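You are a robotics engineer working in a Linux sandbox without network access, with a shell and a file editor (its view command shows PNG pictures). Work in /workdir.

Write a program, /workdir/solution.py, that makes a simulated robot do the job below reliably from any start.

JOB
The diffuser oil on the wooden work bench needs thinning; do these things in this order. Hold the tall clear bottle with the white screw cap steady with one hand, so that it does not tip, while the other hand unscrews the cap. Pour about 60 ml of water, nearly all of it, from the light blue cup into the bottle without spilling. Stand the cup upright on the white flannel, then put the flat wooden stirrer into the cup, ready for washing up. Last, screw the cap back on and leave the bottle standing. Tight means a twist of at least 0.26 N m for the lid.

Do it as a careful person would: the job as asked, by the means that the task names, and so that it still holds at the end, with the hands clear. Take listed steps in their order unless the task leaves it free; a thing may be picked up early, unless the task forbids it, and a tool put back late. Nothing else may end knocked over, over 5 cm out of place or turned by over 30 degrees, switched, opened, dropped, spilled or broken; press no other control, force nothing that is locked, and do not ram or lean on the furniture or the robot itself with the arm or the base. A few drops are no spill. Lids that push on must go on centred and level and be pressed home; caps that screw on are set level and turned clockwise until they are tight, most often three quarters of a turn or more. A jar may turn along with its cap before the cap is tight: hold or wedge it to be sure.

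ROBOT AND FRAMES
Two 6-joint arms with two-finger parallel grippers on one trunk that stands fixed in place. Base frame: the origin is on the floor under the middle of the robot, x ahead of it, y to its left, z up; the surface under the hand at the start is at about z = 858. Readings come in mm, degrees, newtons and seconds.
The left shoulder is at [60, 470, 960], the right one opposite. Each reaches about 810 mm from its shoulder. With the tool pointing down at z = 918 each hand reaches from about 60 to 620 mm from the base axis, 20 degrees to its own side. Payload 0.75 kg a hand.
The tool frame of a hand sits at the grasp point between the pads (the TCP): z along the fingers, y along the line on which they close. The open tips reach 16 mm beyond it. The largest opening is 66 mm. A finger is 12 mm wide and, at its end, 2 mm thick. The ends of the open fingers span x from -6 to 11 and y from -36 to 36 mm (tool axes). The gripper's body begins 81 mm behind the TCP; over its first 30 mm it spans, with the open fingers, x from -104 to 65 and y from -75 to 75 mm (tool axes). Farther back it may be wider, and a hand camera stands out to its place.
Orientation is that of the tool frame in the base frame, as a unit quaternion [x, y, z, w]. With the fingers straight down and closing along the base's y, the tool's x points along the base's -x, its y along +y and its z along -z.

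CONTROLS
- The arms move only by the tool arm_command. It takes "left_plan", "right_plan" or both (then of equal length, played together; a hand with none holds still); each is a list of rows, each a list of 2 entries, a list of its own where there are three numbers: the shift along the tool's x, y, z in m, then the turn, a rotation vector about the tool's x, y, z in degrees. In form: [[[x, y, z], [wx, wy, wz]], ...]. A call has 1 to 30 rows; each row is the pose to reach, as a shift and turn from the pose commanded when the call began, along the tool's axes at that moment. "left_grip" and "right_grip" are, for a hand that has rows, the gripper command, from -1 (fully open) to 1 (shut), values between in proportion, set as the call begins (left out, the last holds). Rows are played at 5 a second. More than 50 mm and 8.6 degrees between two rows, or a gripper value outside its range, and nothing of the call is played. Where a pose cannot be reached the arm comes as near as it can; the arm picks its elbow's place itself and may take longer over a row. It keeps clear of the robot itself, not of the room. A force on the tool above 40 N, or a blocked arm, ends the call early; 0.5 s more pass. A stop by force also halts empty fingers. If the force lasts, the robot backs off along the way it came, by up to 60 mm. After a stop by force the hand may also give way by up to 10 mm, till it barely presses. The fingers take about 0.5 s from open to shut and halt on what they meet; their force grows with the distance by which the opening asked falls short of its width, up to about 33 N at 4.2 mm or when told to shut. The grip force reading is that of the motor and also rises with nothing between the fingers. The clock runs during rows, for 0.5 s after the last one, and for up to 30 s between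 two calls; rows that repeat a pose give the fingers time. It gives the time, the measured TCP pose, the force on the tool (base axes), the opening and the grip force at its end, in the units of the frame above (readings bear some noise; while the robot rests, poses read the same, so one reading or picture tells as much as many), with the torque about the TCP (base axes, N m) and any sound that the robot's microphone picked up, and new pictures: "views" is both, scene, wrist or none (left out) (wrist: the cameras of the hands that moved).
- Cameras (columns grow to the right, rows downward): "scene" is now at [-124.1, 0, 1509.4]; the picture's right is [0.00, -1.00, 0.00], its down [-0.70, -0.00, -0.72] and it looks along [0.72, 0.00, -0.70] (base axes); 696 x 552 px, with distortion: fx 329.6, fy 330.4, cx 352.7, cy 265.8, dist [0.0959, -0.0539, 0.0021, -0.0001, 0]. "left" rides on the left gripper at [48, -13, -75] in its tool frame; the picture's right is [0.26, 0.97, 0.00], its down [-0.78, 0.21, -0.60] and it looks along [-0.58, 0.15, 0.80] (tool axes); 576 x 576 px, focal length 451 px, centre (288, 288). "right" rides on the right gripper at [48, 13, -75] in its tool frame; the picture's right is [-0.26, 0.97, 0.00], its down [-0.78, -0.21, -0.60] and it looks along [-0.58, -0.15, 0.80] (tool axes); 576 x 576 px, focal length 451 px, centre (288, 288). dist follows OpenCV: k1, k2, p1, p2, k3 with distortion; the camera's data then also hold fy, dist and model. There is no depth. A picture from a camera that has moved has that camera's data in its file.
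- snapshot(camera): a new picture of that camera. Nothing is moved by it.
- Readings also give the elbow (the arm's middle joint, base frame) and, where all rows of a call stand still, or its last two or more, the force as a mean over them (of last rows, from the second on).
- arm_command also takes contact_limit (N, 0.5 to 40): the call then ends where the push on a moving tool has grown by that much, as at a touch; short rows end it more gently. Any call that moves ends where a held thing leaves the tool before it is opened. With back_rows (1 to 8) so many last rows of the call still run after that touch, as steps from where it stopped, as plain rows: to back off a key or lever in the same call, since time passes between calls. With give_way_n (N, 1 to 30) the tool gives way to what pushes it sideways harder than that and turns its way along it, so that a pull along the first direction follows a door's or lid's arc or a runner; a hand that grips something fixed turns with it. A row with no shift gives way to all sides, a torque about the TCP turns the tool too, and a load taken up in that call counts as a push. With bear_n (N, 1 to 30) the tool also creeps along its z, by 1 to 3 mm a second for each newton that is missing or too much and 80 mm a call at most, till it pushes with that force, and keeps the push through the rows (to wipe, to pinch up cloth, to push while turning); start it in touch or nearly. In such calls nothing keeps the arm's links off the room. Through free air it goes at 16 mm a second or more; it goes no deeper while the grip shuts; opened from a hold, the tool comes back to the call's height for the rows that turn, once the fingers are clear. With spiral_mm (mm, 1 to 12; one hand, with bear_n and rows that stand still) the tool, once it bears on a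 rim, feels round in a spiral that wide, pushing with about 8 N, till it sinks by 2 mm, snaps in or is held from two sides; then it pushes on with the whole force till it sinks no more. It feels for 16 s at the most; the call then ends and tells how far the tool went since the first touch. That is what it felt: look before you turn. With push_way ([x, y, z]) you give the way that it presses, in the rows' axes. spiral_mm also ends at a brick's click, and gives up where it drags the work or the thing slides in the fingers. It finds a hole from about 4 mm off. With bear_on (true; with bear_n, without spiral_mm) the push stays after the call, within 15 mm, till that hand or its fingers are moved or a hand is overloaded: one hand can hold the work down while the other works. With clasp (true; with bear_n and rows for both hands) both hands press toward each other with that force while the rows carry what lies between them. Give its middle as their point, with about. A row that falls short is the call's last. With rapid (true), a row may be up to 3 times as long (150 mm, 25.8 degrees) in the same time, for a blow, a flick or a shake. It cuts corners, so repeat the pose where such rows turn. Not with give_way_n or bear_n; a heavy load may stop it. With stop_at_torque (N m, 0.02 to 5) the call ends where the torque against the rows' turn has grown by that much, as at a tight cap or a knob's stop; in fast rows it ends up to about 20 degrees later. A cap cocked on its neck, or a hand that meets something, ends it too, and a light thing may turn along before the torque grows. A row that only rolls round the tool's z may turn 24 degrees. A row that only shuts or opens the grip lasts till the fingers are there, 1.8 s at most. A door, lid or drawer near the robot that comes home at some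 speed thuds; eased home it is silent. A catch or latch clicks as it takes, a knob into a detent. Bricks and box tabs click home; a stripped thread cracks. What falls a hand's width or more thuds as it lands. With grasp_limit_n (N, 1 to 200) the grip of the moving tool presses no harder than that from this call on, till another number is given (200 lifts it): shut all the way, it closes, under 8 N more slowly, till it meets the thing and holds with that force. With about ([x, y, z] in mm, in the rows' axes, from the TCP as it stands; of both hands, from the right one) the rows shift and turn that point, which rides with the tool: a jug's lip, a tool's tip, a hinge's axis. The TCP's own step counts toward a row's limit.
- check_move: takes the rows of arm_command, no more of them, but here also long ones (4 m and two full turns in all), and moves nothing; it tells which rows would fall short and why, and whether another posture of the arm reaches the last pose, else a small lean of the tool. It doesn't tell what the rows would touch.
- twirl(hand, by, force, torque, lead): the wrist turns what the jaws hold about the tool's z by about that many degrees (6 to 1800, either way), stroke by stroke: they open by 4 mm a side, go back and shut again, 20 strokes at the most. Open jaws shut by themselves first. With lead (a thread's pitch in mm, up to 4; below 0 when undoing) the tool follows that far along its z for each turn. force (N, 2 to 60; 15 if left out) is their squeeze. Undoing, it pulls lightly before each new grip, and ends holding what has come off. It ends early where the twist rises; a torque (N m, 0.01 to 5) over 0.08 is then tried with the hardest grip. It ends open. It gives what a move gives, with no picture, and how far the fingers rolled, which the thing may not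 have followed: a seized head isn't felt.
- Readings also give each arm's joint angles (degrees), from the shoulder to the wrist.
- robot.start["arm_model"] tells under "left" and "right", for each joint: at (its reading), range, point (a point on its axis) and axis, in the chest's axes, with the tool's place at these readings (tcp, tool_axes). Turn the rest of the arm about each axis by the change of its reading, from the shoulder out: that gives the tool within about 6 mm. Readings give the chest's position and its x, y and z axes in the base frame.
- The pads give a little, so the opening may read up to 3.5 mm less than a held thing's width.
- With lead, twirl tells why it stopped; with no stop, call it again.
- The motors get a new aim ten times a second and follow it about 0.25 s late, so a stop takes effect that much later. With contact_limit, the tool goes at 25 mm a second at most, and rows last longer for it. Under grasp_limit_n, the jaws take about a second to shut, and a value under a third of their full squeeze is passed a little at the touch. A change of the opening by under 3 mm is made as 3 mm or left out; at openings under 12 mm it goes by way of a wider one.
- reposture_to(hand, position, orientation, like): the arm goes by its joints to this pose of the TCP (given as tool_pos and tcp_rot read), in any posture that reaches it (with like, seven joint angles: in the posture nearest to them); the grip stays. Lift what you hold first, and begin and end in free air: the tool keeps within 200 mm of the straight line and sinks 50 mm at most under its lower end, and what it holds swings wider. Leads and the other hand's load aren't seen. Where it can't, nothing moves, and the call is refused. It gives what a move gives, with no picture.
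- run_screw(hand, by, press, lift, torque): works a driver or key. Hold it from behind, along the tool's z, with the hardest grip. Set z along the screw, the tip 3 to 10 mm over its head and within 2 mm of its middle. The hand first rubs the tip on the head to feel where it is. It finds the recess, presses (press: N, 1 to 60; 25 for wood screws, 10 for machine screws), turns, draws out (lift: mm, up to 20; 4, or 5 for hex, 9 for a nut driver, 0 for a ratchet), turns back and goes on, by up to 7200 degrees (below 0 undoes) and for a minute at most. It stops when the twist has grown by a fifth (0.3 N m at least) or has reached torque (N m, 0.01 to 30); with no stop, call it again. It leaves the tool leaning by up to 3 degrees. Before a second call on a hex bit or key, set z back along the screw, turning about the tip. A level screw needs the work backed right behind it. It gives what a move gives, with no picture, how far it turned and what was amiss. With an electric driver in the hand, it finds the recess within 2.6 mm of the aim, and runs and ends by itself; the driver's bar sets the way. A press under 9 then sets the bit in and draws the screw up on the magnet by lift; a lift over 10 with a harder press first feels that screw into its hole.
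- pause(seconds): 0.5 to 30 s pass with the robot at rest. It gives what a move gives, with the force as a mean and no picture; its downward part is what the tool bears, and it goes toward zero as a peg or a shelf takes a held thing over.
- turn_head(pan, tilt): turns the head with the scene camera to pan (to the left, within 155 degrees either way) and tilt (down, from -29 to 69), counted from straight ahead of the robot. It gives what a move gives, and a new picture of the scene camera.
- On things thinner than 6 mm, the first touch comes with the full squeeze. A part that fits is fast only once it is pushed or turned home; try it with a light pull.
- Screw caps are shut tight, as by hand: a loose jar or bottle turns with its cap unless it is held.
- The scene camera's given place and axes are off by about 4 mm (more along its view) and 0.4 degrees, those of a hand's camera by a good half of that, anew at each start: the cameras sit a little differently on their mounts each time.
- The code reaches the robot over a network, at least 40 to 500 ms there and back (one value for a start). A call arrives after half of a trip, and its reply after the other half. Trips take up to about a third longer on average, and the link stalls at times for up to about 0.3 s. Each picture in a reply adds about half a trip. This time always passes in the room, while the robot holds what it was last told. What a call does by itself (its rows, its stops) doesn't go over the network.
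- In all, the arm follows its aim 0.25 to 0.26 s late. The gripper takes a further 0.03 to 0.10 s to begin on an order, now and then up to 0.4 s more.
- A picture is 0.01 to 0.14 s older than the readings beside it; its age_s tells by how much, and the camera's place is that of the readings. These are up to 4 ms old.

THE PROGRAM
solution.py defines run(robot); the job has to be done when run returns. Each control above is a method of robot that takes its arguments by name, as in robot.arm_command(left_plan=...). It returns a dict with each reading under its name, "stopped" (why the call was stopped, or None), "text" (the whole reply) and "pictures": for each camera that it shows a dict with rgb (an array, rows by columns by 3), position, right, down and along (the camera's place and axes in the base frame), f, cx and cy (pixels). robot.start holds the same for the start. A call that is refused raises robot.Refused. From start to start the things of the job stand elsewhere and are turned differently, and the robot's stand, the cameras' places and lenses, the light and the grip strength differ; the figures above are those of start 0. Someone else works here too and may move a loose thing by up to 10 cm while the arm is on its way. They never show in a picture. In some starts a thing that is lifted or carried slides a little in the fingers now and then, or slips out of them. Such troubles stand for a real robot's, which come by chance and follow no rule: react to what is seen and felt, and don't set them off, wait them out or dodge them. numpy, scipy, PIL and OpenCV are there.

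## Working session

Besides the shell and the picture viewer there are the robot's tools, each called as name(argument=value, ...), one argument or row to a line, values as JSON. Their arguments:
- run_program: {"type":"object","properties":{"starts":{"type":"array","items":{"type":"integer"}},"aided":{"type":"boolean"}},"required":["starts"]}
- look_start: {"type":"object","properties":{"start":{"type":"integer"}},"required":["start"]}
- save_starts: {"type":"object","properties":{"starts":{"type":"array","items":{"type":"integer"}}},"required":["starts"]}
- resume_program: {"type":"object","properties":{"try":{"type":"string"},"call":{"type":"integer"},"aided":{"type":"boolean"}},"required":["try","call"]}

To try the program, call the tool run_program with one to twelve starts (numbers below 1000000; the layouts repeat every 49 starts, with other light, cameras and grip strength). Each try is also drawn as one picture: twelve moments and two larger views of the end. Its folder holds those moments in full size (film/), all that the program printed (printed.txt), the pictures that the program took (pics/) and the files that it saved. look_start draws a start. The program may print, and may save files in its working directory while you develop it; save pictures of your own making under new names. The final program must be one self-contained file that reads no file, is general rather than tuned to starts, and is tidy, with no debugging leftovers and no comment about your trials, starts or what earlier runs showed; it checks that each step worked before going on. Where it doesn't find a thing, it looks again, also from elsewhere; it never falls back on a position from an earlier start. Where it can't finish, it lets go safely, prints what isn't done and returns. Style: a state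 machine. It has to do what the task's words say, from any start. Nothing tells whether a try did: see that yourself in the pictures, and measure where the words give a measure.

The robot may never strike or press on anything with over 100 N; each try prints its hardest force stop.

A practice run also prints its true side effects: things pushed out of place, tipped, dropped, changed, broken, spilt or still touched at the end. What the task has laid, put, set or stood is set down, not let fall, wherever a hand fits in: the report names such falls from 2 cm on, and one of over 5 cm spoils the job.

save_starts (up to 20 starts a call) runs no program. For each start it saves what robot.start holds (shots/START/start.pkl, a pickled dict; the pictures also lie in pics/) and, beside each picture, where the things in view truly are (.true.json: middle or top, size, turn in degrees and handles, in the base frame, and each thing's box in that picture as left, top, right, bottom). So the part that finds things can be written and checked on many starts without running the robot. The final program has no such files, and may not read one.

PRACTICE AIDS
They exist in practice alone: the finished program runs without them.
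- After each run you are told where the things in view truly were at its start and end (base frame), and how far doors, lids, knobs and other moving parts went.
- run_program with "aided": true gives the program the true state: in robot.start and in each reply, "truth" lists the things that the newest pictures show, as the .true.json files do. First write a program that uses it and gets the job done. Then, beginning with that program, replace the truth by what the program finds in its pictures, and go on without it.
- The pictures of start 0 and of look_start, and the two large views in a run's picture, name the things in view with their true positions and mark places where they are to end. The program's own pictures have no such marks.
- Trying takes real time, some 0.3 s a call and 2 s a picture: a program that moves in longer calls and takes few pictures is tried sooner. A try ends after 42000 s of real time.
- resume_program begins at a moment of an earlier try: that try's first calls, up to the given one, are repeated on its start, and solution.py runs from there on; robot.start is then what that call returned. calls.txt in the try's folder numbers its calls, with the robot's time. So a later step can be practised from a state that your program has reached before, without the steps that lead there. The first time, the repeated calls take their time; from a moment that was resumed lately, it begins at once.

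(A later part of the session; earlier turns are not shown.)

```bash
cd /workdir; cat dev/c_see.py dev/e_plan.py
```

```text
# ---------------------------------------------------------------- seeing

WOOD = np.array([176.0, 138.0, 95.0])
CELL = 2.5
EDGE = np.array([1, 2, 3, 2, 0, -2, -3, -2, -1]) / 8
RIDGE = np.array([1, 2, 3, 4, 5, 4, 3, 2, 1]) / 25


def sample(image, pixels):
    """Values of an image at a table of pixels; NaN outside it."""
    return cv2.remap(image.astype(np.float32), pixels.astype(np.float32), None, cv2.INTER_LINEAR,
                     borderValue=[np.nan] * 4)


def level_grid(low, high, z, step=CELL):
    axes = np.arange(low[0], high[0], step), np.arange(low[1], high[1], step), z
    return np.stack(np.meshgrid(*axes, indexing="ij"), -1)[:, :, 0]


def mosaic(views, shade, grid):
    """The mean shade that the views show at the points of a grid; 0 where none shows them."""
    values = np.array([sample(shade(view), view.project(grid)) for view in views])
    return np.nansum(values, 0) / (np.isfinite(values).sum(0) + 0.06 * len(views))


def balance(views, bench):
    """Gives each camera the colour gains under which the bench has the colour of wood."""
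    patch = level_grid((370, -450), (560, 550), bench, 5)
    for carrier in {view.carrier for view in views}:
        colours = np.concatenate([sample(v.rgb, v.project(patch)) for v in views if v.carrier is carrier])
        colours = colours[colours.max(2) > 50]
        tint = np.median(colours / np.maximum(colours[:, 1:2], 1), 0)
        carrier.gains = (WOOD / (tint * np.median(colours[:, 1]))).astype(np.float32)


def wooden(view):
    _, red, blue = view.tints
    return ramp(np.abs(red - 0.26), 0.16, 0.11) * ramp(np.abs(blue + 0.41), 0.22, 0.16)


def pale_wood(view):
    level, red, blue = view.tints
    woody = ramp(np.abs(red - 0.2), 0.22, 0.16) * ramp(np.abs(blue + 0.34), 0.3, 0.22)
    return woody * (np.log(level / WOOD[2]) + blue)


def light_blue(view):
    _, red, blue = view.tints
    return ramp(blue - red, -0.2, 0.25) * ramp(blue, -0.2, -0.02)


def dark_blue(view):
    _, red, blue = view.tints
    bluer = cv2.morphologyEx(cv2.GaussianBlur(np.nan_to_num(blue - red / 2), (0, 0), 0.8), cv2.MORPH_TOPHAT, disc(40))
    return np.maximum(ramp(blue + red / 2, 0.02, 0.45), ramp(bluer, 0.04, 0.8))


def white(view):
    level, red, blue = view.tints
    return ramp(np.hypot(red, blue), 0.45, 0.05) * ramp(level, -20, 110)


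def matt_grey(view):
    level, red, blue = view.tints
    grain = cv2.blur(np.nan_to_num(np.abs(cv2.Laplacian(np.log(level + 20), -1, ksize=3))), (5, 5))
    return ramp(np.hypot(red, blue), 0.6, 0.1) * ramp(grain, 0.9, 0.3)


def colours(view):
    """Unlike the shades above this has three channels, and any change of them counts as an edge."""
    level, red, blue = view.tints
    return np.dstack([0.3 * np.log(level), red, blue])


def outline(view, points):
    """Samples on the outline of a convex body: weights on its points, and outward normals in the picture."""
    pixels = view.project(points)
    hull = cv2.convexHull(pixels.astype(np.float32), returnPoints=False).ravel()
    after = np.roll(hull, -1)
    edges = pixels[after] - pixels[hull]
    lengths = np.linalg.norm(edges, axis=1) + 1e-9
    ends = np.cumsum(lengths)
    marks = np.linspace(0, ends[-1], int(np.clip(ends[-1] / 4, 20, 300)), endpoint=False)
    edge = np.searchsorted(ends, marks)
    weights = np.zeros((len(marks), len(points)))
    weights[np.arange(len(marks)), hull[edge]] = (ends[edge] - marks) / lengths[edge]
    weights[np.arange(len(marks)), after[edge]] += 1 - weights.sum(1)
    return weights, edges[edge, ::-1] * [1, -1] / lengths[edge, None]


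def fit_outline(parts, views, guess, spread, reaches=(9, 6, 4, 2.5, 1.5, 1.5)):
    """Moves a thing from a guessed pose until its parts' outlines lie on the edges of their shades in all views.

    The spread is the guess's doubt along and about its axes; the reaches are how far the edge is sought, in mm.
    Returns the pose and the share of the visible outline that fits.
    """
    sights = [(view, part, shade(view), kernel) for view in views for part, shade, kernel in parts
              if view.sees(apply(guess, part)).mean() > 0.2]
    values, share = np.zeros(6), 0.0
    prior = 1 / (np.array(spread) + 1e-3)
    for reach in reaches:
        slopes, misses, fitting, visible = [np.diag(prior)], [-values * prior], 0.0, 0
        poses = [nudged(guess, values + 0.01 * e) for e in np.eye(7)[:, 1:]]
        for view, part, image, kernel in sights:
            points = apply(poses[0], part)
            weights, normals = outline(view, points)
            pixels = view.project(np.array([apply(pose, weights @ part) for pose in poses]))
            span = max(1.5, reach * view.focal[0] / np.linalg.norm(points.mean(0) - view.origin))
            steps = np.arange(-int(2 * span) - 4, int(2 * span) + 5) / 2
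            profiles = sample(image, pixels[0, :, None] + steps[:, None] * normals[:, None])
            signs = ndimage.correlate1d(profiles, kernel, axis=1)[:, 4:-4]
            if signs.ndim == 3:
                signs = 0.3 * np.tanh(np.linalg.norm(signs, axis=2) / 0.3)
            steps, seen = steps[4:-4], np.isfinite(signs[:, signs.shape[1] // 2])
            signs = np.nan_to_num(signs)
            best = (signs * (1 - 0.4 * (steps / span) ** 2)).argmax(1)
            miss, strength = steps[best], ramp(signs[np.arange(len(best)), best], 0.03, 0.15) * seen
            fitting += np.sum(strength * (np.abs(miss) < max(1.1, (0.7 if image.ndim == 2 else 0.3) * span)))
            visible += seen.sum()
            trust = np.sqrt(strength / (1 + (2.5 * miss / span) ** 2)) / 2
            slopes.append((np.sum((pixels[1:] - pixels[0]) * normals, 2) * trust).T / 0.01)
            misses.append(miss * trust)
        values = values + np.linalg.lstsq(np.concatenate(slopes), np.concatenate(misses), rcond=None)[0]
        share = fitting / max(visible, 25)
    return nudged(guess, values), share


def fit_held(thing, views, guess, spread):
    """The same for a thing in the shadow of the fingers, where its shade tells its edge only roughly."""
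    edges = [(shape, colours, EDGE) for shape in thing.shapes]
    starts = [guess] + [fit_outline(thing.held_parts, views, guess, spread, reaches)[0]
                        for reaches in ((4, 3, 2, 1.5), (12, 9, 6, 4, 2.5, 1.5))]
    fits = [fit_outline(edges, views, start, np.minimum(spread, 2), (2, 1.5, 1, 1.5)) for start in starts]
    return max(fits, key=lambda fit: fit[1] - 0.006 * sum(gap_between(fit[0], guess)))


def disc(diameter):
    return cv2.getStructuringElement(cv2.MORPH_ELLIPSE, (int(diameter / CELL) | 1,) * 2)


def search(thing, views, grid):
    """How well a thing's marks stand out from the wood, for each of its yaws at each point of a level grid."""
    maps = [mosaic(views, shade, grid + UP * z) for _, shade, z in thing.marks]
    maps = [ramp(cv2.morphologyEx(image, cv2.MORPH_TOPHAT, disc(thing.width)), 0, thing.contrast) for image in maps]
    wood = mosaic(views, wooden, grid)
    scores = np.zeros((len(thing.yaws), *wood.shape), np.float32)
    for score, yaw in zip(scores, np.radians(thing.yaws)):
        for image, (shapes, _, _) in zip(maps, thing.marks):
            inside = np.zeros((111, 111), np.uint8)
            for shape in shapes:
                corners = np.round((shape @ rot_z(yaw).T)[:, 1::-1] / CELL + 55).astype(np.int32)
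                cv2.fillConvexPoly(inside, cv2.convexHull(corners), 1)
            border = cv2.dilate(inside, disc(28)) - inside
            score += (cv2.filter2D(image, -1, inside / inside.sum())
                      + cv2.filter2D(0.3 * wood - image, -1, border / border.sum())) / len(maps)
    return scores


def locate(thing, views, grid, allowed, height_doubt):
    """The pose of a thing that stands on the allowed part of a level grid, and how sure that is (0 to about 1).

    Its last known pose is preferred a little to the three places that stand out most.
    """
    scores, guesses, found = search(thing, views, grid), [], []
    scores *= allowed & (scores > 0)
    if thing.pose is not None:
        guesses.append((thing.pose, 1.7 * scores[:, np.linalg.norm(grid - thing.place, axis=2) < 12].max(initial=0)))
    for _ in range(3):
        k, i, j = np.unravel_index(scores.argmax(), scores.shape)
        for yaw in thing.yaw_tries:
            pose, _ = fit_outline(thing.parts, views, turned(frame(grid[i, j]), thing.yaws[k] + yaw),
                                  thing.spread(10, 0), np.minimum([20, 14], thing.width / 6))
            guesses.append((pose, scores[k, i, j]))
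        scores[:, np.linalg.norm(grid - grid[i, j], axis=2) < 25] = 0
    for guess, score in guesses:
        pose, share = fit_outline(thing.parts, views, guess, thing.spread(8, height_doubt),
                                  np.minimum([9, 6, 4, 2.5, 1.5, 1.5], thing.width / 6))
        found.append((pose, share * score ** 0.5))
    pose, sureness = max(found, key=lambda fit: fit[1])
    likes = [turned(pose, yaw) for yaw in range(0, 360, thing.symmetry)]
    return min(likes, key=lambda like: gap_between(like, guesses[0][0])[1]), sureness


# ---------------------------------------------------------------- the things of the job

def ring(radius, z, count=40, squareness=2.0):
    a = np.linspace(0, 2 * np.pi, count, endpoint=False)
    ways = np.c_[np.cos(a), np.sin(a)]
    return np.c_[radius * ways / np.linalg.norm(ways, squareness, axis=1)[:, None], np.full(count, float(z))]


def box(xs, ys, zs):
    return np.array(list(itertools.product(xs, ys, zs)), float)


def balls(*groups):
    """Spheres (x, y, z, radius) from pairs of centres and a radius."""
    return np.concatenate([np.insert(np.reshape(centres, (-1, 3)) * 1.0, 3, radius, 1) for centres, radius in groups])


def moved(pose, spheres):
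    return np.c_[apply(pose, spheres[:, :3]), spheres[:, 3]]


class Thing:
    """A loose thing. Its frame lies in the middle of its foot, z up; `pose` is None unless it lies by itself.

    It is searched for at all `yaws` by its `marks`, level cuts (shapes, shade, height) that are narrower than `width`.
    Its pose is fitted by its convex `parts` (points, shade, kernel). `body` holds the spheres that it fills.
    It is taken in one of its `grips` (cost, tool pose), turned by one of its `spins`: the fingers come in from
    `stand_off`, opened to `span`, and shut on its `girth`.
    """

    yaws = yaw_tries = spins = [0]
    contrast, symmetry, mass, spills, flat = 0.7, 360, 0.0, False, False
    pose, done = None, False

    @property
    def place(self):
        return self.pose[:3, 3]

    @property
    def spheres(self):
        return moved(self.pose, self.body)

    @property
    def held_parts(self):
        return self.parts

    @property
    def shapes(self):
        return [points for points, _, kernel in self.parts if kernel is EDGE]

    def fit_near(self, view):
        return fit_outline(self.parts, [view], self.pose, self.spread(4, 0 if self.flat else 1))

    def spread(self, across, up):
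        return [across, across, up, 0, 0, 1.5 * across * (len(self.yaws) > 1)]


class Cap(Thing):
    name, width, spins = "cap", 70, range(0, 360, 15)
    stand_off, span, girth = 55, 56, 36
    GRIP_HEIGHT = 23.0
    SHAPE = np.r_[ring(19.1, 0), ring(18.3, 28.5), ring(17, 30)]
    parts, held_parts = [(SHAPE, white, EDGE)], [(SHAPE, matt_grey, EDGE)]
    marks = [([SHAPE], white, 5), ([SHAPE], white, 28)]
    body = balls((np.r_[ring(11, 8, 6), ring(11, 22, 6)], 8))
    grips = [(cost, frame(UP * z, tool_axes(0, pitch)))
             for cost, z, pitch in ((0, GRIP_HEIGHT, 45), (0.5, GRIP_HEIGHT, 58), (1, GRIP_HEIGHT, 33))]


class Bottle(Thing):
    name, width, symmetry, yaws, yaw_tries, spins = "bottle", 130, 90, (0, 45), (0, 30, 60), range(0, 360, 10)
    stand_off, span, girth, mass, spills = 70, 66, 36, 0.25, True
    CAP_SEAT, MOUTH, LEAD = 186.5, 213.0, 4.0
    LABEL = np.r_[ring(38.7, 22, 60, 3.3), ring(38.7, 106.5, 60, 3.3)]
    BAND = (ring(38, 108.5, 60, 3.3), dark_blue, RIDGE)
    COLLAR = np.r_[ring(19, 181), ring(19, 185)]
    body = balls((box([0], [0], [46, 75, 105]), 46), ([0, 0, 140], 30), ([0, 0, 175], 20), ([0, 0, 199], 22))
    grips = [(0, backed(frame(UP * 169, tool_axes(0, 4, 180)), 4))]
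    shut = True

    @property
    def parts(self):
        top = Cap.SHAPE + UP * self.CAP_SEAT if self.shut else self.COLLAR
        return [(self.LABEL, white, EDGE), self.BAND, (top, white, EDGE)]

    @property
    def marks(self):
        return [([self.LABEL], white, 50)] + [([Cap.SHAPE], white, self.CAP_SEAT + 20)] * self.shut


class Cup(Thing):
    """Its glossy wall looks blue only a little inside its true outline."""

    name, width, spins = "cup", 130, range(0, 360, 15)
    stand_off, span, girth, mass, spills = 75, 66, 57.5, 0.08, True
    RIM, HEIGHT, FLOOR = 33.1, 85.0, 8.5
    shapes = [np.r_[ring(27.3, 0), ring(28.5, 2), ring(RIM, HEIGHT - 1), ring(RIM - 0.7, HEIGHT)]]
    parts = [(np.r_[ring(27.3, 0), ring(32.7, HEIGHT + 0.5)], light_blue, EDGE)]
    marks = [([ring(28 + z / 17, 0)], light_blue, z) for z in (5, 45, 82)]
    body = balls((np.concatenate([ring(20 + z / 17, z, 10) for z in (8, 31, 55, 78)]), 8))
    grips = [(cost, frame(UP * 35, tool_axes(0, pitch))) for cost, pitch in ((0, 32), (1.5, 44))]

    def fit_near(self, view):
        return fit_held(self, [view], self.pose, self.spread(4, 1))


class Stirrer(Thing):
    """The paddle is at its +x end. The grips near the paddle only serve to move it."""

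    name, width, yaws, contrast = "stirrer", 32, range(0, 360, 3), 0.25
    stand_off, span, girth, flat = 55, 40, 10.5, True
    TIP = (90, 0, 3)
    SHAPES = [box([-90, 50], [-6, 6], [0, 6]), box([50, 90], [-10, 10], [0, 6])]
    parts = [(shape, pale_wood, EDGE) for shape in SHAPES]
    marks = [(SHAPES, pale_wood, 5)]
    body = balls((box(range(-84, 50, 12), [0], [6]), 6), (box([58, 70, 84], [-4, 4], [6]), 6))
    grips = [(cost, frame((x, 0, z), tool_axes(heading, pitch))) for cost, x, z, heading, pitch in (
        (0, -48, 19.5, 0, 50), (0, -48, 19.5, 0, 65), (0.5, -48, 18, 0, 80),
        (3, -48, 17.5, 0, 105), (3, -48, 17.5, 180, 85), (4, -30, 19.5, 180, 60),
        (8, 20, 19.5, 0, 65), (8, 20, 19.5, 180, 65))]


class Flannel(Thing):
    name, width, symmetry, yaws = "flannel", 200, 90, range(0, 90, 6)
    THICK = 4.0
    SHAPE = box([-79, 79], [-79, 79], [3])
    parts = [(SHAPE, white, EDGE)]
    marks = [([SHAPE], white, 4)]
    body = balls((box([-55, 0, 55], [-55, 0, 55], [-26]), 30))


# ---------------------------------------------------------------- keeping clear

FINGER_BALLS = balls((box([-3, 6], [2.5], [12.5]), 3.5), (box([-4.5, 6], [5], [0]), 6), (box([-7, 9], [9], [-16]), 9),
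                     (box([-11, 14], [13], [-33]), 13), (box([-11, 14], [16], [-52]), 16), ([0, 16, -76], 24))
HAND_BALLS = balls((box([-14, 8], [-58, -29, 0, 29, 58], [-102]), 24), ([44, 0, -92], 21), ([-50, 0, -115], 30),
                   ([-80, 0, -107], 32), ([0, 0, -135], 40), ([15, 0, -170], 45))
NO_BALLS = np.zeros((0, 4))
LEVERS = np.array([700, 700, 500, 220, 240, 120])
CLEAR = 25.0

Plan = collections.namedtuple("Plan", "cost arm stances hold path")


def cheapest(plans):
    return min(filter(None, plans), key=lambda plan: plan.cost, default=None)


def spacing(a, b):
    """The least gap between two sets of spheres."""
    return (cdist(a[:, :3], b[:, :3]) - a[:, 3:] - b[:, 3]).min(initial=np.inf)


def tip_balls(opening, thing=None, hold=None):
    """The spheres of both fingers and of what they hold, in the tool frame."""
    finger = FINGER_BALLS + [0, opening / 2, 0, 0]
    return np.r_[finger, finger * [1, -1, 1, 1], moved(np.linalg.inv(hold), thing.body) if thing else NO_BALLS]


def link_balls(arm, q):
    """The tool's pose, and the spheres from the arm's foot to its wrist; the seventh is the elbow."""
    pose, _, points = arm.chain(q)
    links = np.c_[resample(points[1:4], [0, 5, 12], [0, *range(13)]) + arm.error[6:9], [95] + [42] * 13]
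    links[0, 2] -= 50
    return frame(arm.error[6:9]) @ pose, links


def strain(arm, poses):
    """How near to its joints' limits an arm comes at the worst of some poses; infinite if there is no play left."""
    worst = 0.0
    for pose in poses:
        q = arm.posture(pose)
        margins = 0 if q is None else np.degrees(np.minimum(q - JOINT_LOW, JOINT_HIGH - q))
        if np.min(margins) < 4:
            return np.inf
        worst = max(worst, ramp(margins, np.array([15, 17, 22, 22, 24, 22]), 0) ** 2 @ [3, 4, 6, 4, 5, 4])
    return worst


class Bench:
    """The bench top: where it is bare, and how far any point is from the clutter on it.

    The spheres are the places where things of the job have been seen, which do not count as clutter.
    """

    STEP, TALL = 8.0, 280.0

    def __init__(self, views, z, spheres):
        self.z = z
        self.grid = level_grid((100, -800), (900, 800), z, self.STEP)
        self.sides = spheres[:, 1].min(initial=-530) - 70, spheres[:, 1].max(initial=480) + 120
        apart = np.array([cdist(row[:, :2], spheres[:, :2]) - spheres[:, 3] for row in self.grid], np.float32)
        woods = {view: view.without(wooden(view), spheres) for view in views}
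        levels = np.arange(0, self.TALL + 160, self.STEP)
        air = np.array([mosaic(views, woods.get, self.grid + UP * level) for level in levels[:13]]) > 0.35
        air[0] |= (apart < 20).any(2)
        specks, _ = ndimage.label(~air[0], np.ones((3, 3)))
        air[0] |= np.bincount(specks.ravel())[specks] < 5
        labels, _ = ndimage.label(ndimage.binary_opening(air[0], iterations=3))
        top = labels == 1 + np.bincount(labels.ravel())[1:].argmax()
        columns = np.flatnonzero(top.any(0) & (np.abs(self.grid[0, :, 1]) < 450))
        edge = np.polyval(np.polyfit(columns, top.argmax(0)[columns], 1), np.arange(top.shape[1]))
        self.depth = depth = (np.arange(len(top))[:, None] - edge) * self.STEP
        heights = np.where(air.any(0), air.argmax(0) * self.STEP, self.TALL) * (depth > 150)
        self.bare = (ndimage.distance_transform_edt(air[0] & (depth > 0)) - 1) * self.STEP
        filled = ndimage.grey_dilation(heights, 3)[..., None] > levels
        filled |= np.maximum.accumulate(heights == self.TALL)[..., None] & (levels < self.TALL)
        overhung = (depth > 275) & (apart[..., spheres[:, 2] > z + 150] > 210).all(2)
        filled |= overhung[..., None] & (levels > 160) & (levels <= self.TALL)
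        self.distances = ndimage.distance_transform_edt(~filled) * self.STEP

    def look_up(self, table, points):
        cells = (points - self.grid[0, 0]) / self.STEP
        return ndimage.map_coordinates(table, cells.T[:table.ndim], order=1, mode="nearest")

    def side_room(self, y):
        return np.minimum(y - self.sides[0], self.sides[1] - y)

    def clearance(self, spheres):
        """The least gap between spheres and the clutter, or the sides of the space that the robot knows."""
        gaps = np.minimum(self.look_up(self.distances, spheres[:, :3]), self.side_room(spheres[:, 1]) + CLEAR)
        return (gaps - spheres[:, 3]).min()


class Space:
    """The free space of one arm, with the other in any of the postures `beside`.

    Where `near` is given, the tips (fingers and load) may come close to these things, to the bench and to the
    other arm's tips.
    """

    def __init__(self, arm, bench, things, tips, near, beside):
        self.arm, self.bench, self.tips, self.exempt = arm, bench, tips, 0 if near is None else len(tips)
        lying = [thing for thing in things if thing.pose is not None]
        self.far = np.concatenate([NO_BALLS] + [t.spheres for t in lying if t not in (near or ())])
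        self.near = np.concatenate([NO_BALLS] + [t.spheres for t in lying if t in (near or ())])
        for pose, links in (link_balls(arm.other, q) for q in beside):
            self.far = np.r_[self.far, links, moved(pose, HAND_BALLS)]
            self.near = np.r_[self.near, moved(pose, tip_balls(MAX_OPENING, arm.other.thing, arm.other.hold))]

    def room(self, q):
        pose, links = link_balls(self.arm, q)
        hand = moved(pose, np.r_[self.tips, HAND_BALLS])
        whole = np.r_[hand, links[5:]]
        wary = whole[self.exempt:]
        return min(self.bench.clearance(whole), spacing(whole, self.far), spacing(wary, self.near),
                   (wary[:, 2] - wary[:, 3]).min() - self.bench.z, spacing(hand[:-2], links) + CLEAR,
                   self.bench.side_room(links[6, 1]) - 85)

    def plans(self, scripts, toward=None):
        """Plans, the cheapest first, for those scripts (cost, stances of a thing, hold on it) that can be played.

        Those that begin near the posture `toward` are preferred.
        """
        queue = []
        for k, (cost, stances, hold) in enumerate(scripts):
            cost += strain(self.arm, (s @ hold for s in stances))
            if cost < np.inf:
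                way = 0 if toward is None else np.linalg.norm((self.arm.posture(stances[0] @ hold) - toward) * LEVERS)
                queue.append((cost + way / 300, k, stances, hold, None))
        heapq.heapify(queue)
        while queue:
            cost, k, stances, hold, path = heapq.heappop(queue)
            if path:
                yield Plan(cost, self.arm, stances, hold, path)
                continue
            path = self.arm.follow([s @ hold for s in stances[1:]], self.arm.posture(stances[0] @ hold))
            room = min(map(self.room, path[:-1:2] + path[-1:])) if path else 0
            if room > 6:
                heapq.heappush(queue, (cost + 4 * ramp(room, 28, 6) ** 2, k, stances, hold, path))

    def route(self, start, goal, upright=None):
        """A clear joint path between two postures, or None. `upright` is a tool axis that has to keep pointing up."""
        ends = np.array([start, goal])
        slack = np.array([self.room(q) - 2 for q in ends])

        def fits(q):
            if upright is not None and self.arm.chain(q)[0][2, :3] @ upright < np.cos(np.radians(24)):
                return False
            return self.room(q) >= min(clear, *(slack + 0.1 * np.linalg.norm((ends - q) * LEVERS, axis=1)))

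        def leg(i, j):
            return np.linspace(nodes[i], nodes[j], int(np.linalg.norm((nodes[i] - nodes[j]) * LEVERS) / 18) + 2)[1:]

        for count, clear in ((0, CLEAR), (40, CLEAR), (200, CLEAR), (240, CLEAR / 2)):
            nodes = np.array([start, goal, *filter(fits, self.vias(ends, upright, count))])
            lengths, proven = cdist(nodes * LEVERS, nodes * LEVERS) + 60, set()
            for _ in range(1 + 6 * count):
                nexts = dijkstra(lengths, indices=1, return_predecessors=True)[1]
                if nexts[0] < 0:
                    break
                legs = [(0, nexts[0])]
                while legs[-1][1] != 1:
                    legs.append((legs[-1][1], nexts[legs[-1][1]]))
                for i, j in sorted(set(legs) - proven):
                    if not all(map(fits, [*leg(i, j)[3::6], *leg(i, j)])):
                        lengths[i, j] = lengths[j, i] = 0
                        break
                    proven.add((i, j))
                else:
                    return np.concatenate([leg(i, j) for i, j in legs])
        return None

    def vias(self, ends, upright, count):
        """Postures by which a route might go: off both ends, and at random between them."""
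        poses = [raised(backed(self.arm.forward(q), back), up)
                 for q in ends for back in (0, 70) for up in (15, 70, 150, 240)][:count]
        chance = np.random.default_rng(count)
        for u in chance.uniform(size=count):
            pose = self.arm.forward([1 - u, u] @ ends + chance.normal(size=6) * (0.2 + count / 1000))
            if upright is not None:
                pose[:3, :3] = righting(pose[:3, :3] @ upright) @ pose[:3, :3]
            poses.append(raised(pose, chance.uniform(0, 200)))
        postures = [self.arm.posture(pose) for pose in poses if pose[2, 3] < self.bench.z + 450]
        return [q for q in postures if q is not None]
```

```bash
cd /workdir; cat dev/f_hand.py
```

```text
# ---------------------------------------------------------------- finding, fetching and putting down

SURE, SHIFTED = 0.2, 18.0
BENCH_TOP = (170, -700), (730, 700)


def withdrawn(stance, hold, distance):
    """The stance that goes with the tool backed off along its fingers."""
    return stance @ frame(-hold[:3, 2] * distance)


class Handler(Driver):
    """Looks for the things and moves them about. A `use` is a function from an arm and a hold to a plan or None."""

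    def __init__(self, robot):
        super().__init__(robot)
        self.things = Cup(), Bottle(), Stirrer(), Flannel(), Cap()
        self.cup, self.bottle, self.stirrer, self.flannel, self.cap = self.things
        self.views, self.visited, self.bench = [], NO_BALLS, None
        self.chance, self.latest = np.random.default_rng(0), self.arms["left"]
        self.whim = np.zeros(3)

    def carrier(self, thing):
        return next((arm for arm in self.arms.values() if arm.thing is thing), None)

    def space(self, arm, tips, near=None, beside=(READY,)):
        return Space(arm, self.bench, self.things, tips, near, beside)

    def present_space(self, arm, beside=()):
        return self.space(arm, tip_balls(arm.opening, arm.thing, arm.hold), beside=[arm.other.goal, *beside])

    def travel(self, arm, goal):
        """Goes to a posture through free air."""
        arm.entry = None
        if not np.allclose(arm.goal, goal, atol=1e-3):
            upright = arm.hold[2, :3] if arm.thing and arm.thing.spills else None
            self.move(arm, self.present_space(arm).route(arm.goal, goal, upright), speed=150.0 if arm.thing else 220.0)
        arm.entry, self.latest = arm.forward(goal), arm

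    def enter(self, plans):
        """Goes to where the first plan begins to which there is a way. Returns that plan, or None."""
        for plan in itertools.islice(plans, 5):
            with contextlib.suppress(Cramped):
                self.travel(plan.arm, plan.path[0])
                return plan
        return None

    def back_off(self, arm):
        """After a trouble: notes a lost load, opens an empty hand and goes out the way it came in."""
        if arm.thing and abs(arm.opening - arm.thing.girth) > 7:
            arm.thing.pose, arm.thing = frame([*arm.pose[:2, 3], self.bench.z]), None
        if not arm.thing:
            self.grip(arm, MAX_OPENING)
        if arm.entry is not None and arm.follow([arm.entry], arm.goal):
            self.leave(arm, arm.entry)

    def park(self):
        """Takes the arms out of the way, the one that came last first, and keeps upright what can spill."""
        for arm in (self.latest, self.latest.other):
            goal = READY
            if arm.thing and arm.thing.spills:
                scripts = [(z / 100 - y / 50, [turned(frame((380, arm.side * y, self.bench.z + z)), spin)], arm.hold)
                           for y, z, spin in itertools.product((260, 430), (40, 140), range(0, 360, 20))]
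                plan = next(self.present_space(arm).plans(scripts, arm.goal), None)
                goal = plan.path[0] if plan else arm.goal
            self.travel(arm, goal)

    # looking

    def look(self, arm, point, toward=None, apart=None, dip=36, beside=()):
        """A view of a point by an empty hand, from near the posture `toward` and another side than the view `apart`.

        The hand stays clear of the path `beside`, which the other arm has before it.
        The `whim` favours one way of looking, so that a step that is tried again gets other pictures.
        """
        space, eye, scripts = self.present_space(arm, beside[::-4]), np.linalg.inv(arm.eye()), []
        screens = np.r_[space.far, space.near]
        screens = screens[np.linalg.norm(screens[:, :2] - point[:2], axis=1) > 45]
        for distance, heading, pitch in itertools.product((260, 340, 450, 600), range(-140, 141, 14), (24, 38, 52, 66)):
            way = tool_axes(heading, pitch)[:, 2]
            sight = balls((np.linspace(point - way * 50, point - way * distance, 20), 0))
            cost = distance / 70 + 8 * ramp(spacing(sight, screens), 35, 0) + ((pitch - dip) / 20) ** 2
            cost -= way @ self.whim
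            if apart:
                cost += 8 * ramp(np.degrees(np.arccos(way @ apart.pose[:3, 2] * 0.9999)), 55, 0)
            scripts += [(cost, [frame(point - way * distance, tool_axes(heading, pitch, r))], eye) for r in (-90, 90)]
        self.enter(space.plans(scripts, arm.goal if toward is None else toward))
        return self.view(arm)

    def look_round(self):
        """Views of the whole bench by the head and by the empty hands, from other places each time."""
        views = []
        for arm in [arm for arm in self.arms.values() if not arm.thing]:
            for y in (420, 230, 40):
                point = np.array([430, arm.side * y, self.bench.z + 120]) + self.chance.uniform(-50, 50, 3)
                views.append(self.look(arm, point, dip=55))
            self.travel(arm, READY)
        return views + [self.scene(pan) for pan in (20, -20)]

    def map_bench(self, z):
        for thing in self.things:
            if thing.pose is not None and cdist(thing.spheres, self.visited).min(1, initial=np.inf).max() > 6:
                self.visited = np.r_[self.visited, thing.spheres]
        self.bench = Bench(self.views, z, self.visited)

    def seek(self, thing, views, grid, height_doubt, allowed=True):
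        """Locates a thing on the part of a level grid that lies on the bench top."""
        depths = self.bench.look_up(self.bench.depth, grid).T
        return locate(thing, views, grid, allowed & (depths > 28) & (depths < 350), height_doubt)

    def find(self, things, views):
        """Locates things anywhere on the bench. Returns those that are found."""
        found = []
        for thing in things:
            pose, sureness = self.seek(thing, views, level_grid(*BENCH_TOP, self.bench.z), 4)
            if sureness > SURE:
                thing.pose = pose
                found.append(thing)
        return found

    def find_again(self):
        """Locates anew, anywhere on the bench, whatever lies there and is still needed."""
        self.find([thing for thing in self.things if thing.pose is not None and not thing.done], self.look_round())
        self.map_bench(self.bench.z)

    def confirm(self, thing, views):
        """Makes sure that a thing is about where it was, and refines its pose."""
        grid = level_grid(thing.place - 220, thing.place + 220, thing.place[2])
        pose, sureness = self.seek(thing, views, grid, 1.5, np.linalg.norm(grid - thing.place, axis=2) < 125)
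        distance, angle = gap_between(pose, thing.pose)
        stayed = sureness > SURE and max(distance, angle * thing.flat) < SHIFTED
        if stayed or sureness > 2 * SURE:
            thing.pose = pose
        if not stayed:
            raise Trouble(f"the {thing.name} is not where it was expected")

    def check_hold(self, arm):
        """Measures, by the hand's own camera, how the thing sits in the fingers."""
        view = self.view(arm)
        if abs(arm.opening - arm.thing.girth) > 7:
            raise Trouble(f"the {arm.thing.name} has left the fingers")
        pose, share = fit_held(arm.thing, [view], arm.load_pose, [6, 0.2, 6, 0.3, 6, 0.3])
        if share > 0.5:
            arm.hold = np.linalg.inv(pose) @ arm.pose

    def sight_up(self, plan, target, height):
        """Views a held thing and its target together, from two sides, with the other hand, and corrects both.

        Returns the plan's stances, shifted along with the target.
        """
        arm, before = plan.arm, target.place
        views = [self.look(arm.other, before + UP * height, beside=plan.path)]
        views.append(self.look(arm.other, before + UP * height, apart=views[0], beside=plan.path))
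        self.confirm(target, views + [self.scene()])
        target.pose, _ = fit_outline(target.parts, views, target.pose, [3, 3, 3, 0, 0, 3], (3, 2, 1.5))
        self.check_hold(arm)
        seen, share = fit_held(arm.thing, views, arm.load_pose, [3, 3, 4, 1, 2, 1])
        if share > 0.3:
            arm.hold = np.linalg.inv(seen) @ arm.pose
        elif arm.thing.spills:
            raise Trouble(f"the {arm.thing.name} is not to be seen in the hand")
        return frame(target.place - before) @ plan.stances

    def watch_hold(self, arm):
        """After sighting up: one more view by the other hand. Tells whether the thing has slid in the fingers."""
        seen, share = fit_held(arm.thing, [self.view(arm.other)], arm.load_pose, [3, 0.3, 3, 0.3, 3, 0.3])
        slid = share > 0.7 and max(gap_between(seen, arm.load_pose)) > 4
        if slid:
            arm.hold = np.linalg.inv(seen) @ arm.pose
        return slid

    # taking

    def graspings(self, arm, thing, grips, pose=None):
        """Plans to come in on a thing in one of some grips and to lift it."""
        stances = [turned(thing.pose if pose is None else pose, spin) for spin in thing.spins]
        scripts = [(cost, [withdrawn(s, hold, thing.stand_off), s, raised(s, 45)], hold)
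                   for s in stances for cost, hold in grips]
        return self.space(arm, tip_balls(thing.span), [thing, self.flannel]).plans(scripts)

    def surround(self, thing, plan):
        """Brings open fingers round a thing, watching it on the way. Returns the tool's pose as it should be."""
        if plan is None:
            raise Cramped(f"the {thing.name} is out of reach")
        arm, grip = plan.arm, np.linalg.inv(thing.pose) @ plan.stances[1] @ plan.hold
        self.grip(arm, MAX_OPENING)
        self.confirm(thing, [self.look(arm, thing.spheres[:, :3].mean(0), plan.path[0], dip=45), self.scene()])
        self.grip(arm, thing.span)
        self.travel(arm, plan.path[0])
        for distance in (28, 11 * thing.flat):
            pose, share = thing.fit_near(self.view(arm))
            if share < 0.35 or gap_between(pose, thing.pose)[0] > SHIFTED:
                raise Trouble(f"the {thing.name} is not in front of the fingers")
            thing.pose = pose
            self.line(arm, backed(pose @ grip, distance + 20), backed(pose @ grip, distance), speed=50.0)
            self.settle(arm, tries=2)
        if thing.flat:
            self.touch_down(arm, thing.pose @ grip)
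        return thing.pose @ grip

    def shut(self, arm, thing):
        if abs(self.grip(arm, 0) - thing.girth) > 4:
            raise Trouble(f"the fingers have missed the {thing.name}")

    def pick(self, thing, grips):
        """Lifts a thing in one of the grips listed for each arm."""
        plan = cheapest(next(self.graspings(arm, thing, grips[arm]), None) for arm in grips)
        wanted, arm = self.surround(thing, plan), plan.arm
        self.shut(arm, thing)
        arm.thing, arm.hold, thing.pose = thing, plan.hold @ np.linalg.inv(wanted) @ arm.pose, None
        arm.hold[1, 3] = 0
        self.leave(arm, raised(wanted, 45))
        self.check_hold(arm)
        return arm

    def fetch(self, thing, use):
        """Gets a thing into a hand that can use it, by way of the bench if need be. Returns the plan for the use."""
        self.empty_hands(but=thing)
        plans = {arm: [(cost, hold, use(arm, hold)) for cost, hold in thing.grips] for arm in self.arms.values()}
        apt = {arm: [(cost + plan.cost, hold) for cost, hold, plan in plans[arm] if plan] for arm in plans}
        if not any(apt.values()):
            raise Cramped(f"no hand can take the {thing.name} where it has to go")
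        others = [(12 + cost / 4, hold) for cost, hold in thing.grips]
        for _ in range(4):
            arm = self.carrier(thing) or self.pick(thing, {a: apt[a] + others for a in apt})
            plan = use(arm, arm.hold)
            if plan:
                return plan
            self.put_aside(arm, lambda pose: cheapest(next(self.graspings(a, thing, apt[a], pose), None) for a in apt))
        raise Cramped(f"the {thing.name} could not be handed over")

    # putting down

    def puttings(self, arm, thing, hold, places, near=(), toward=None):
        """Plans to set a thing down at one of some places (cost, pose) and to back off."""
        scripts = [(cost, [raised(s, 45), s, withdrawn(s, hold, thing.stand_off)], hold)
                   for cost, pose in places for s in (turned(pose, spin) for spin in range(0, 360, 15))]
        return self.space(arm, tip_balls(thing.span, thing, hold), near).plans(scripts, toward)

    def put(self, plan):
        """From above the planned place: sets the thing down and lets go."""
        arm, stance = plan.arm, plan.stances[1]
        self.check_hold(arm)
        self.line(arm, raised(stance, 25) @ arm.hold, raised(stance, 8) @ arm.hold, speed=50.0)
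        self.touch_down(arm, stance @ arm.hold)
        self.let_go(arm, stance)

    def let_go(self, arm, stance):
        thing, arm.thing = arm.thing, None
        thing.pose = stance
        self.grip(arm, thing.span)
        self.leave(arm, backed(stance @ arm.hold, thing.stand_off))

    def put_aside(self, arm, taking, toward=(400, 0), shunned=()):
        """Sets the held thing down on the bare bench, where `taking` gives a good plan for what comes next."""
        thing = arm.thing
        others = np.concatenate([t.spheres for t in self.things if t.pose is not None])
        spots = level_grid((260, -390), (600, 450), self.bench.z, 30).reshape(-1, 3)
        gaps = (cdist(spots[:, :2], others[:, :2]) - others[:, 3]).min(1)
        costs = (5 * ramp(gaps, 150, 40) + np.linalg.norm(spots[:, :2] - toward, axis=1) / 120
                 + sum(10 * ramp(np.linalg.norm(spots - place, axis=1), 130, 40) for place in shunned))
        free = (gaps > 45) & (self.bench.look_up(self.bench.bare, spots) > 50)
        options = []
        for k in sorted(np.flatnonzero(free), key=costs.__getitem__):
            places = [(costs[k] + height, frame(spots[k] + UP * height)) for height in (0, 12)]
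            plans = self.puttings(arm, thing, arm.hold, places, toward=arm.goal)
            for plan in itertools.islice(plans, 12 if thing.flat else 1):
                if self.bench.look_up(self.bench.bare, apply(plan.stances[1], thing.body[:, :3])).min() > 8:
                    sequel = taking(plan.stances[1])
                    options += [plan._replace(cost=plan.cost + sequel.cost)] if sequel else []
            if len(options) > 15:
                break
        plan = self.enter(sorted(options, key=lambda plan: plan.cost))
        if plan is None:
            raise Cramped(f"there is no place to put the {thing.name} down")
        self.put(plan)
        self.park()

    def empty_hands(self, but=None):
        """Each hand lays what it carries down on its own side, where it can take it again."""
        for arm in self.arms.values():
            thing = arm.thing
            if thing not in (None, but):
                self.put_aside(arm, lambda pose: next(self.graspings(arm, thing, thing.grips, pose), None),
                               (420, 330 * arm.side))
```

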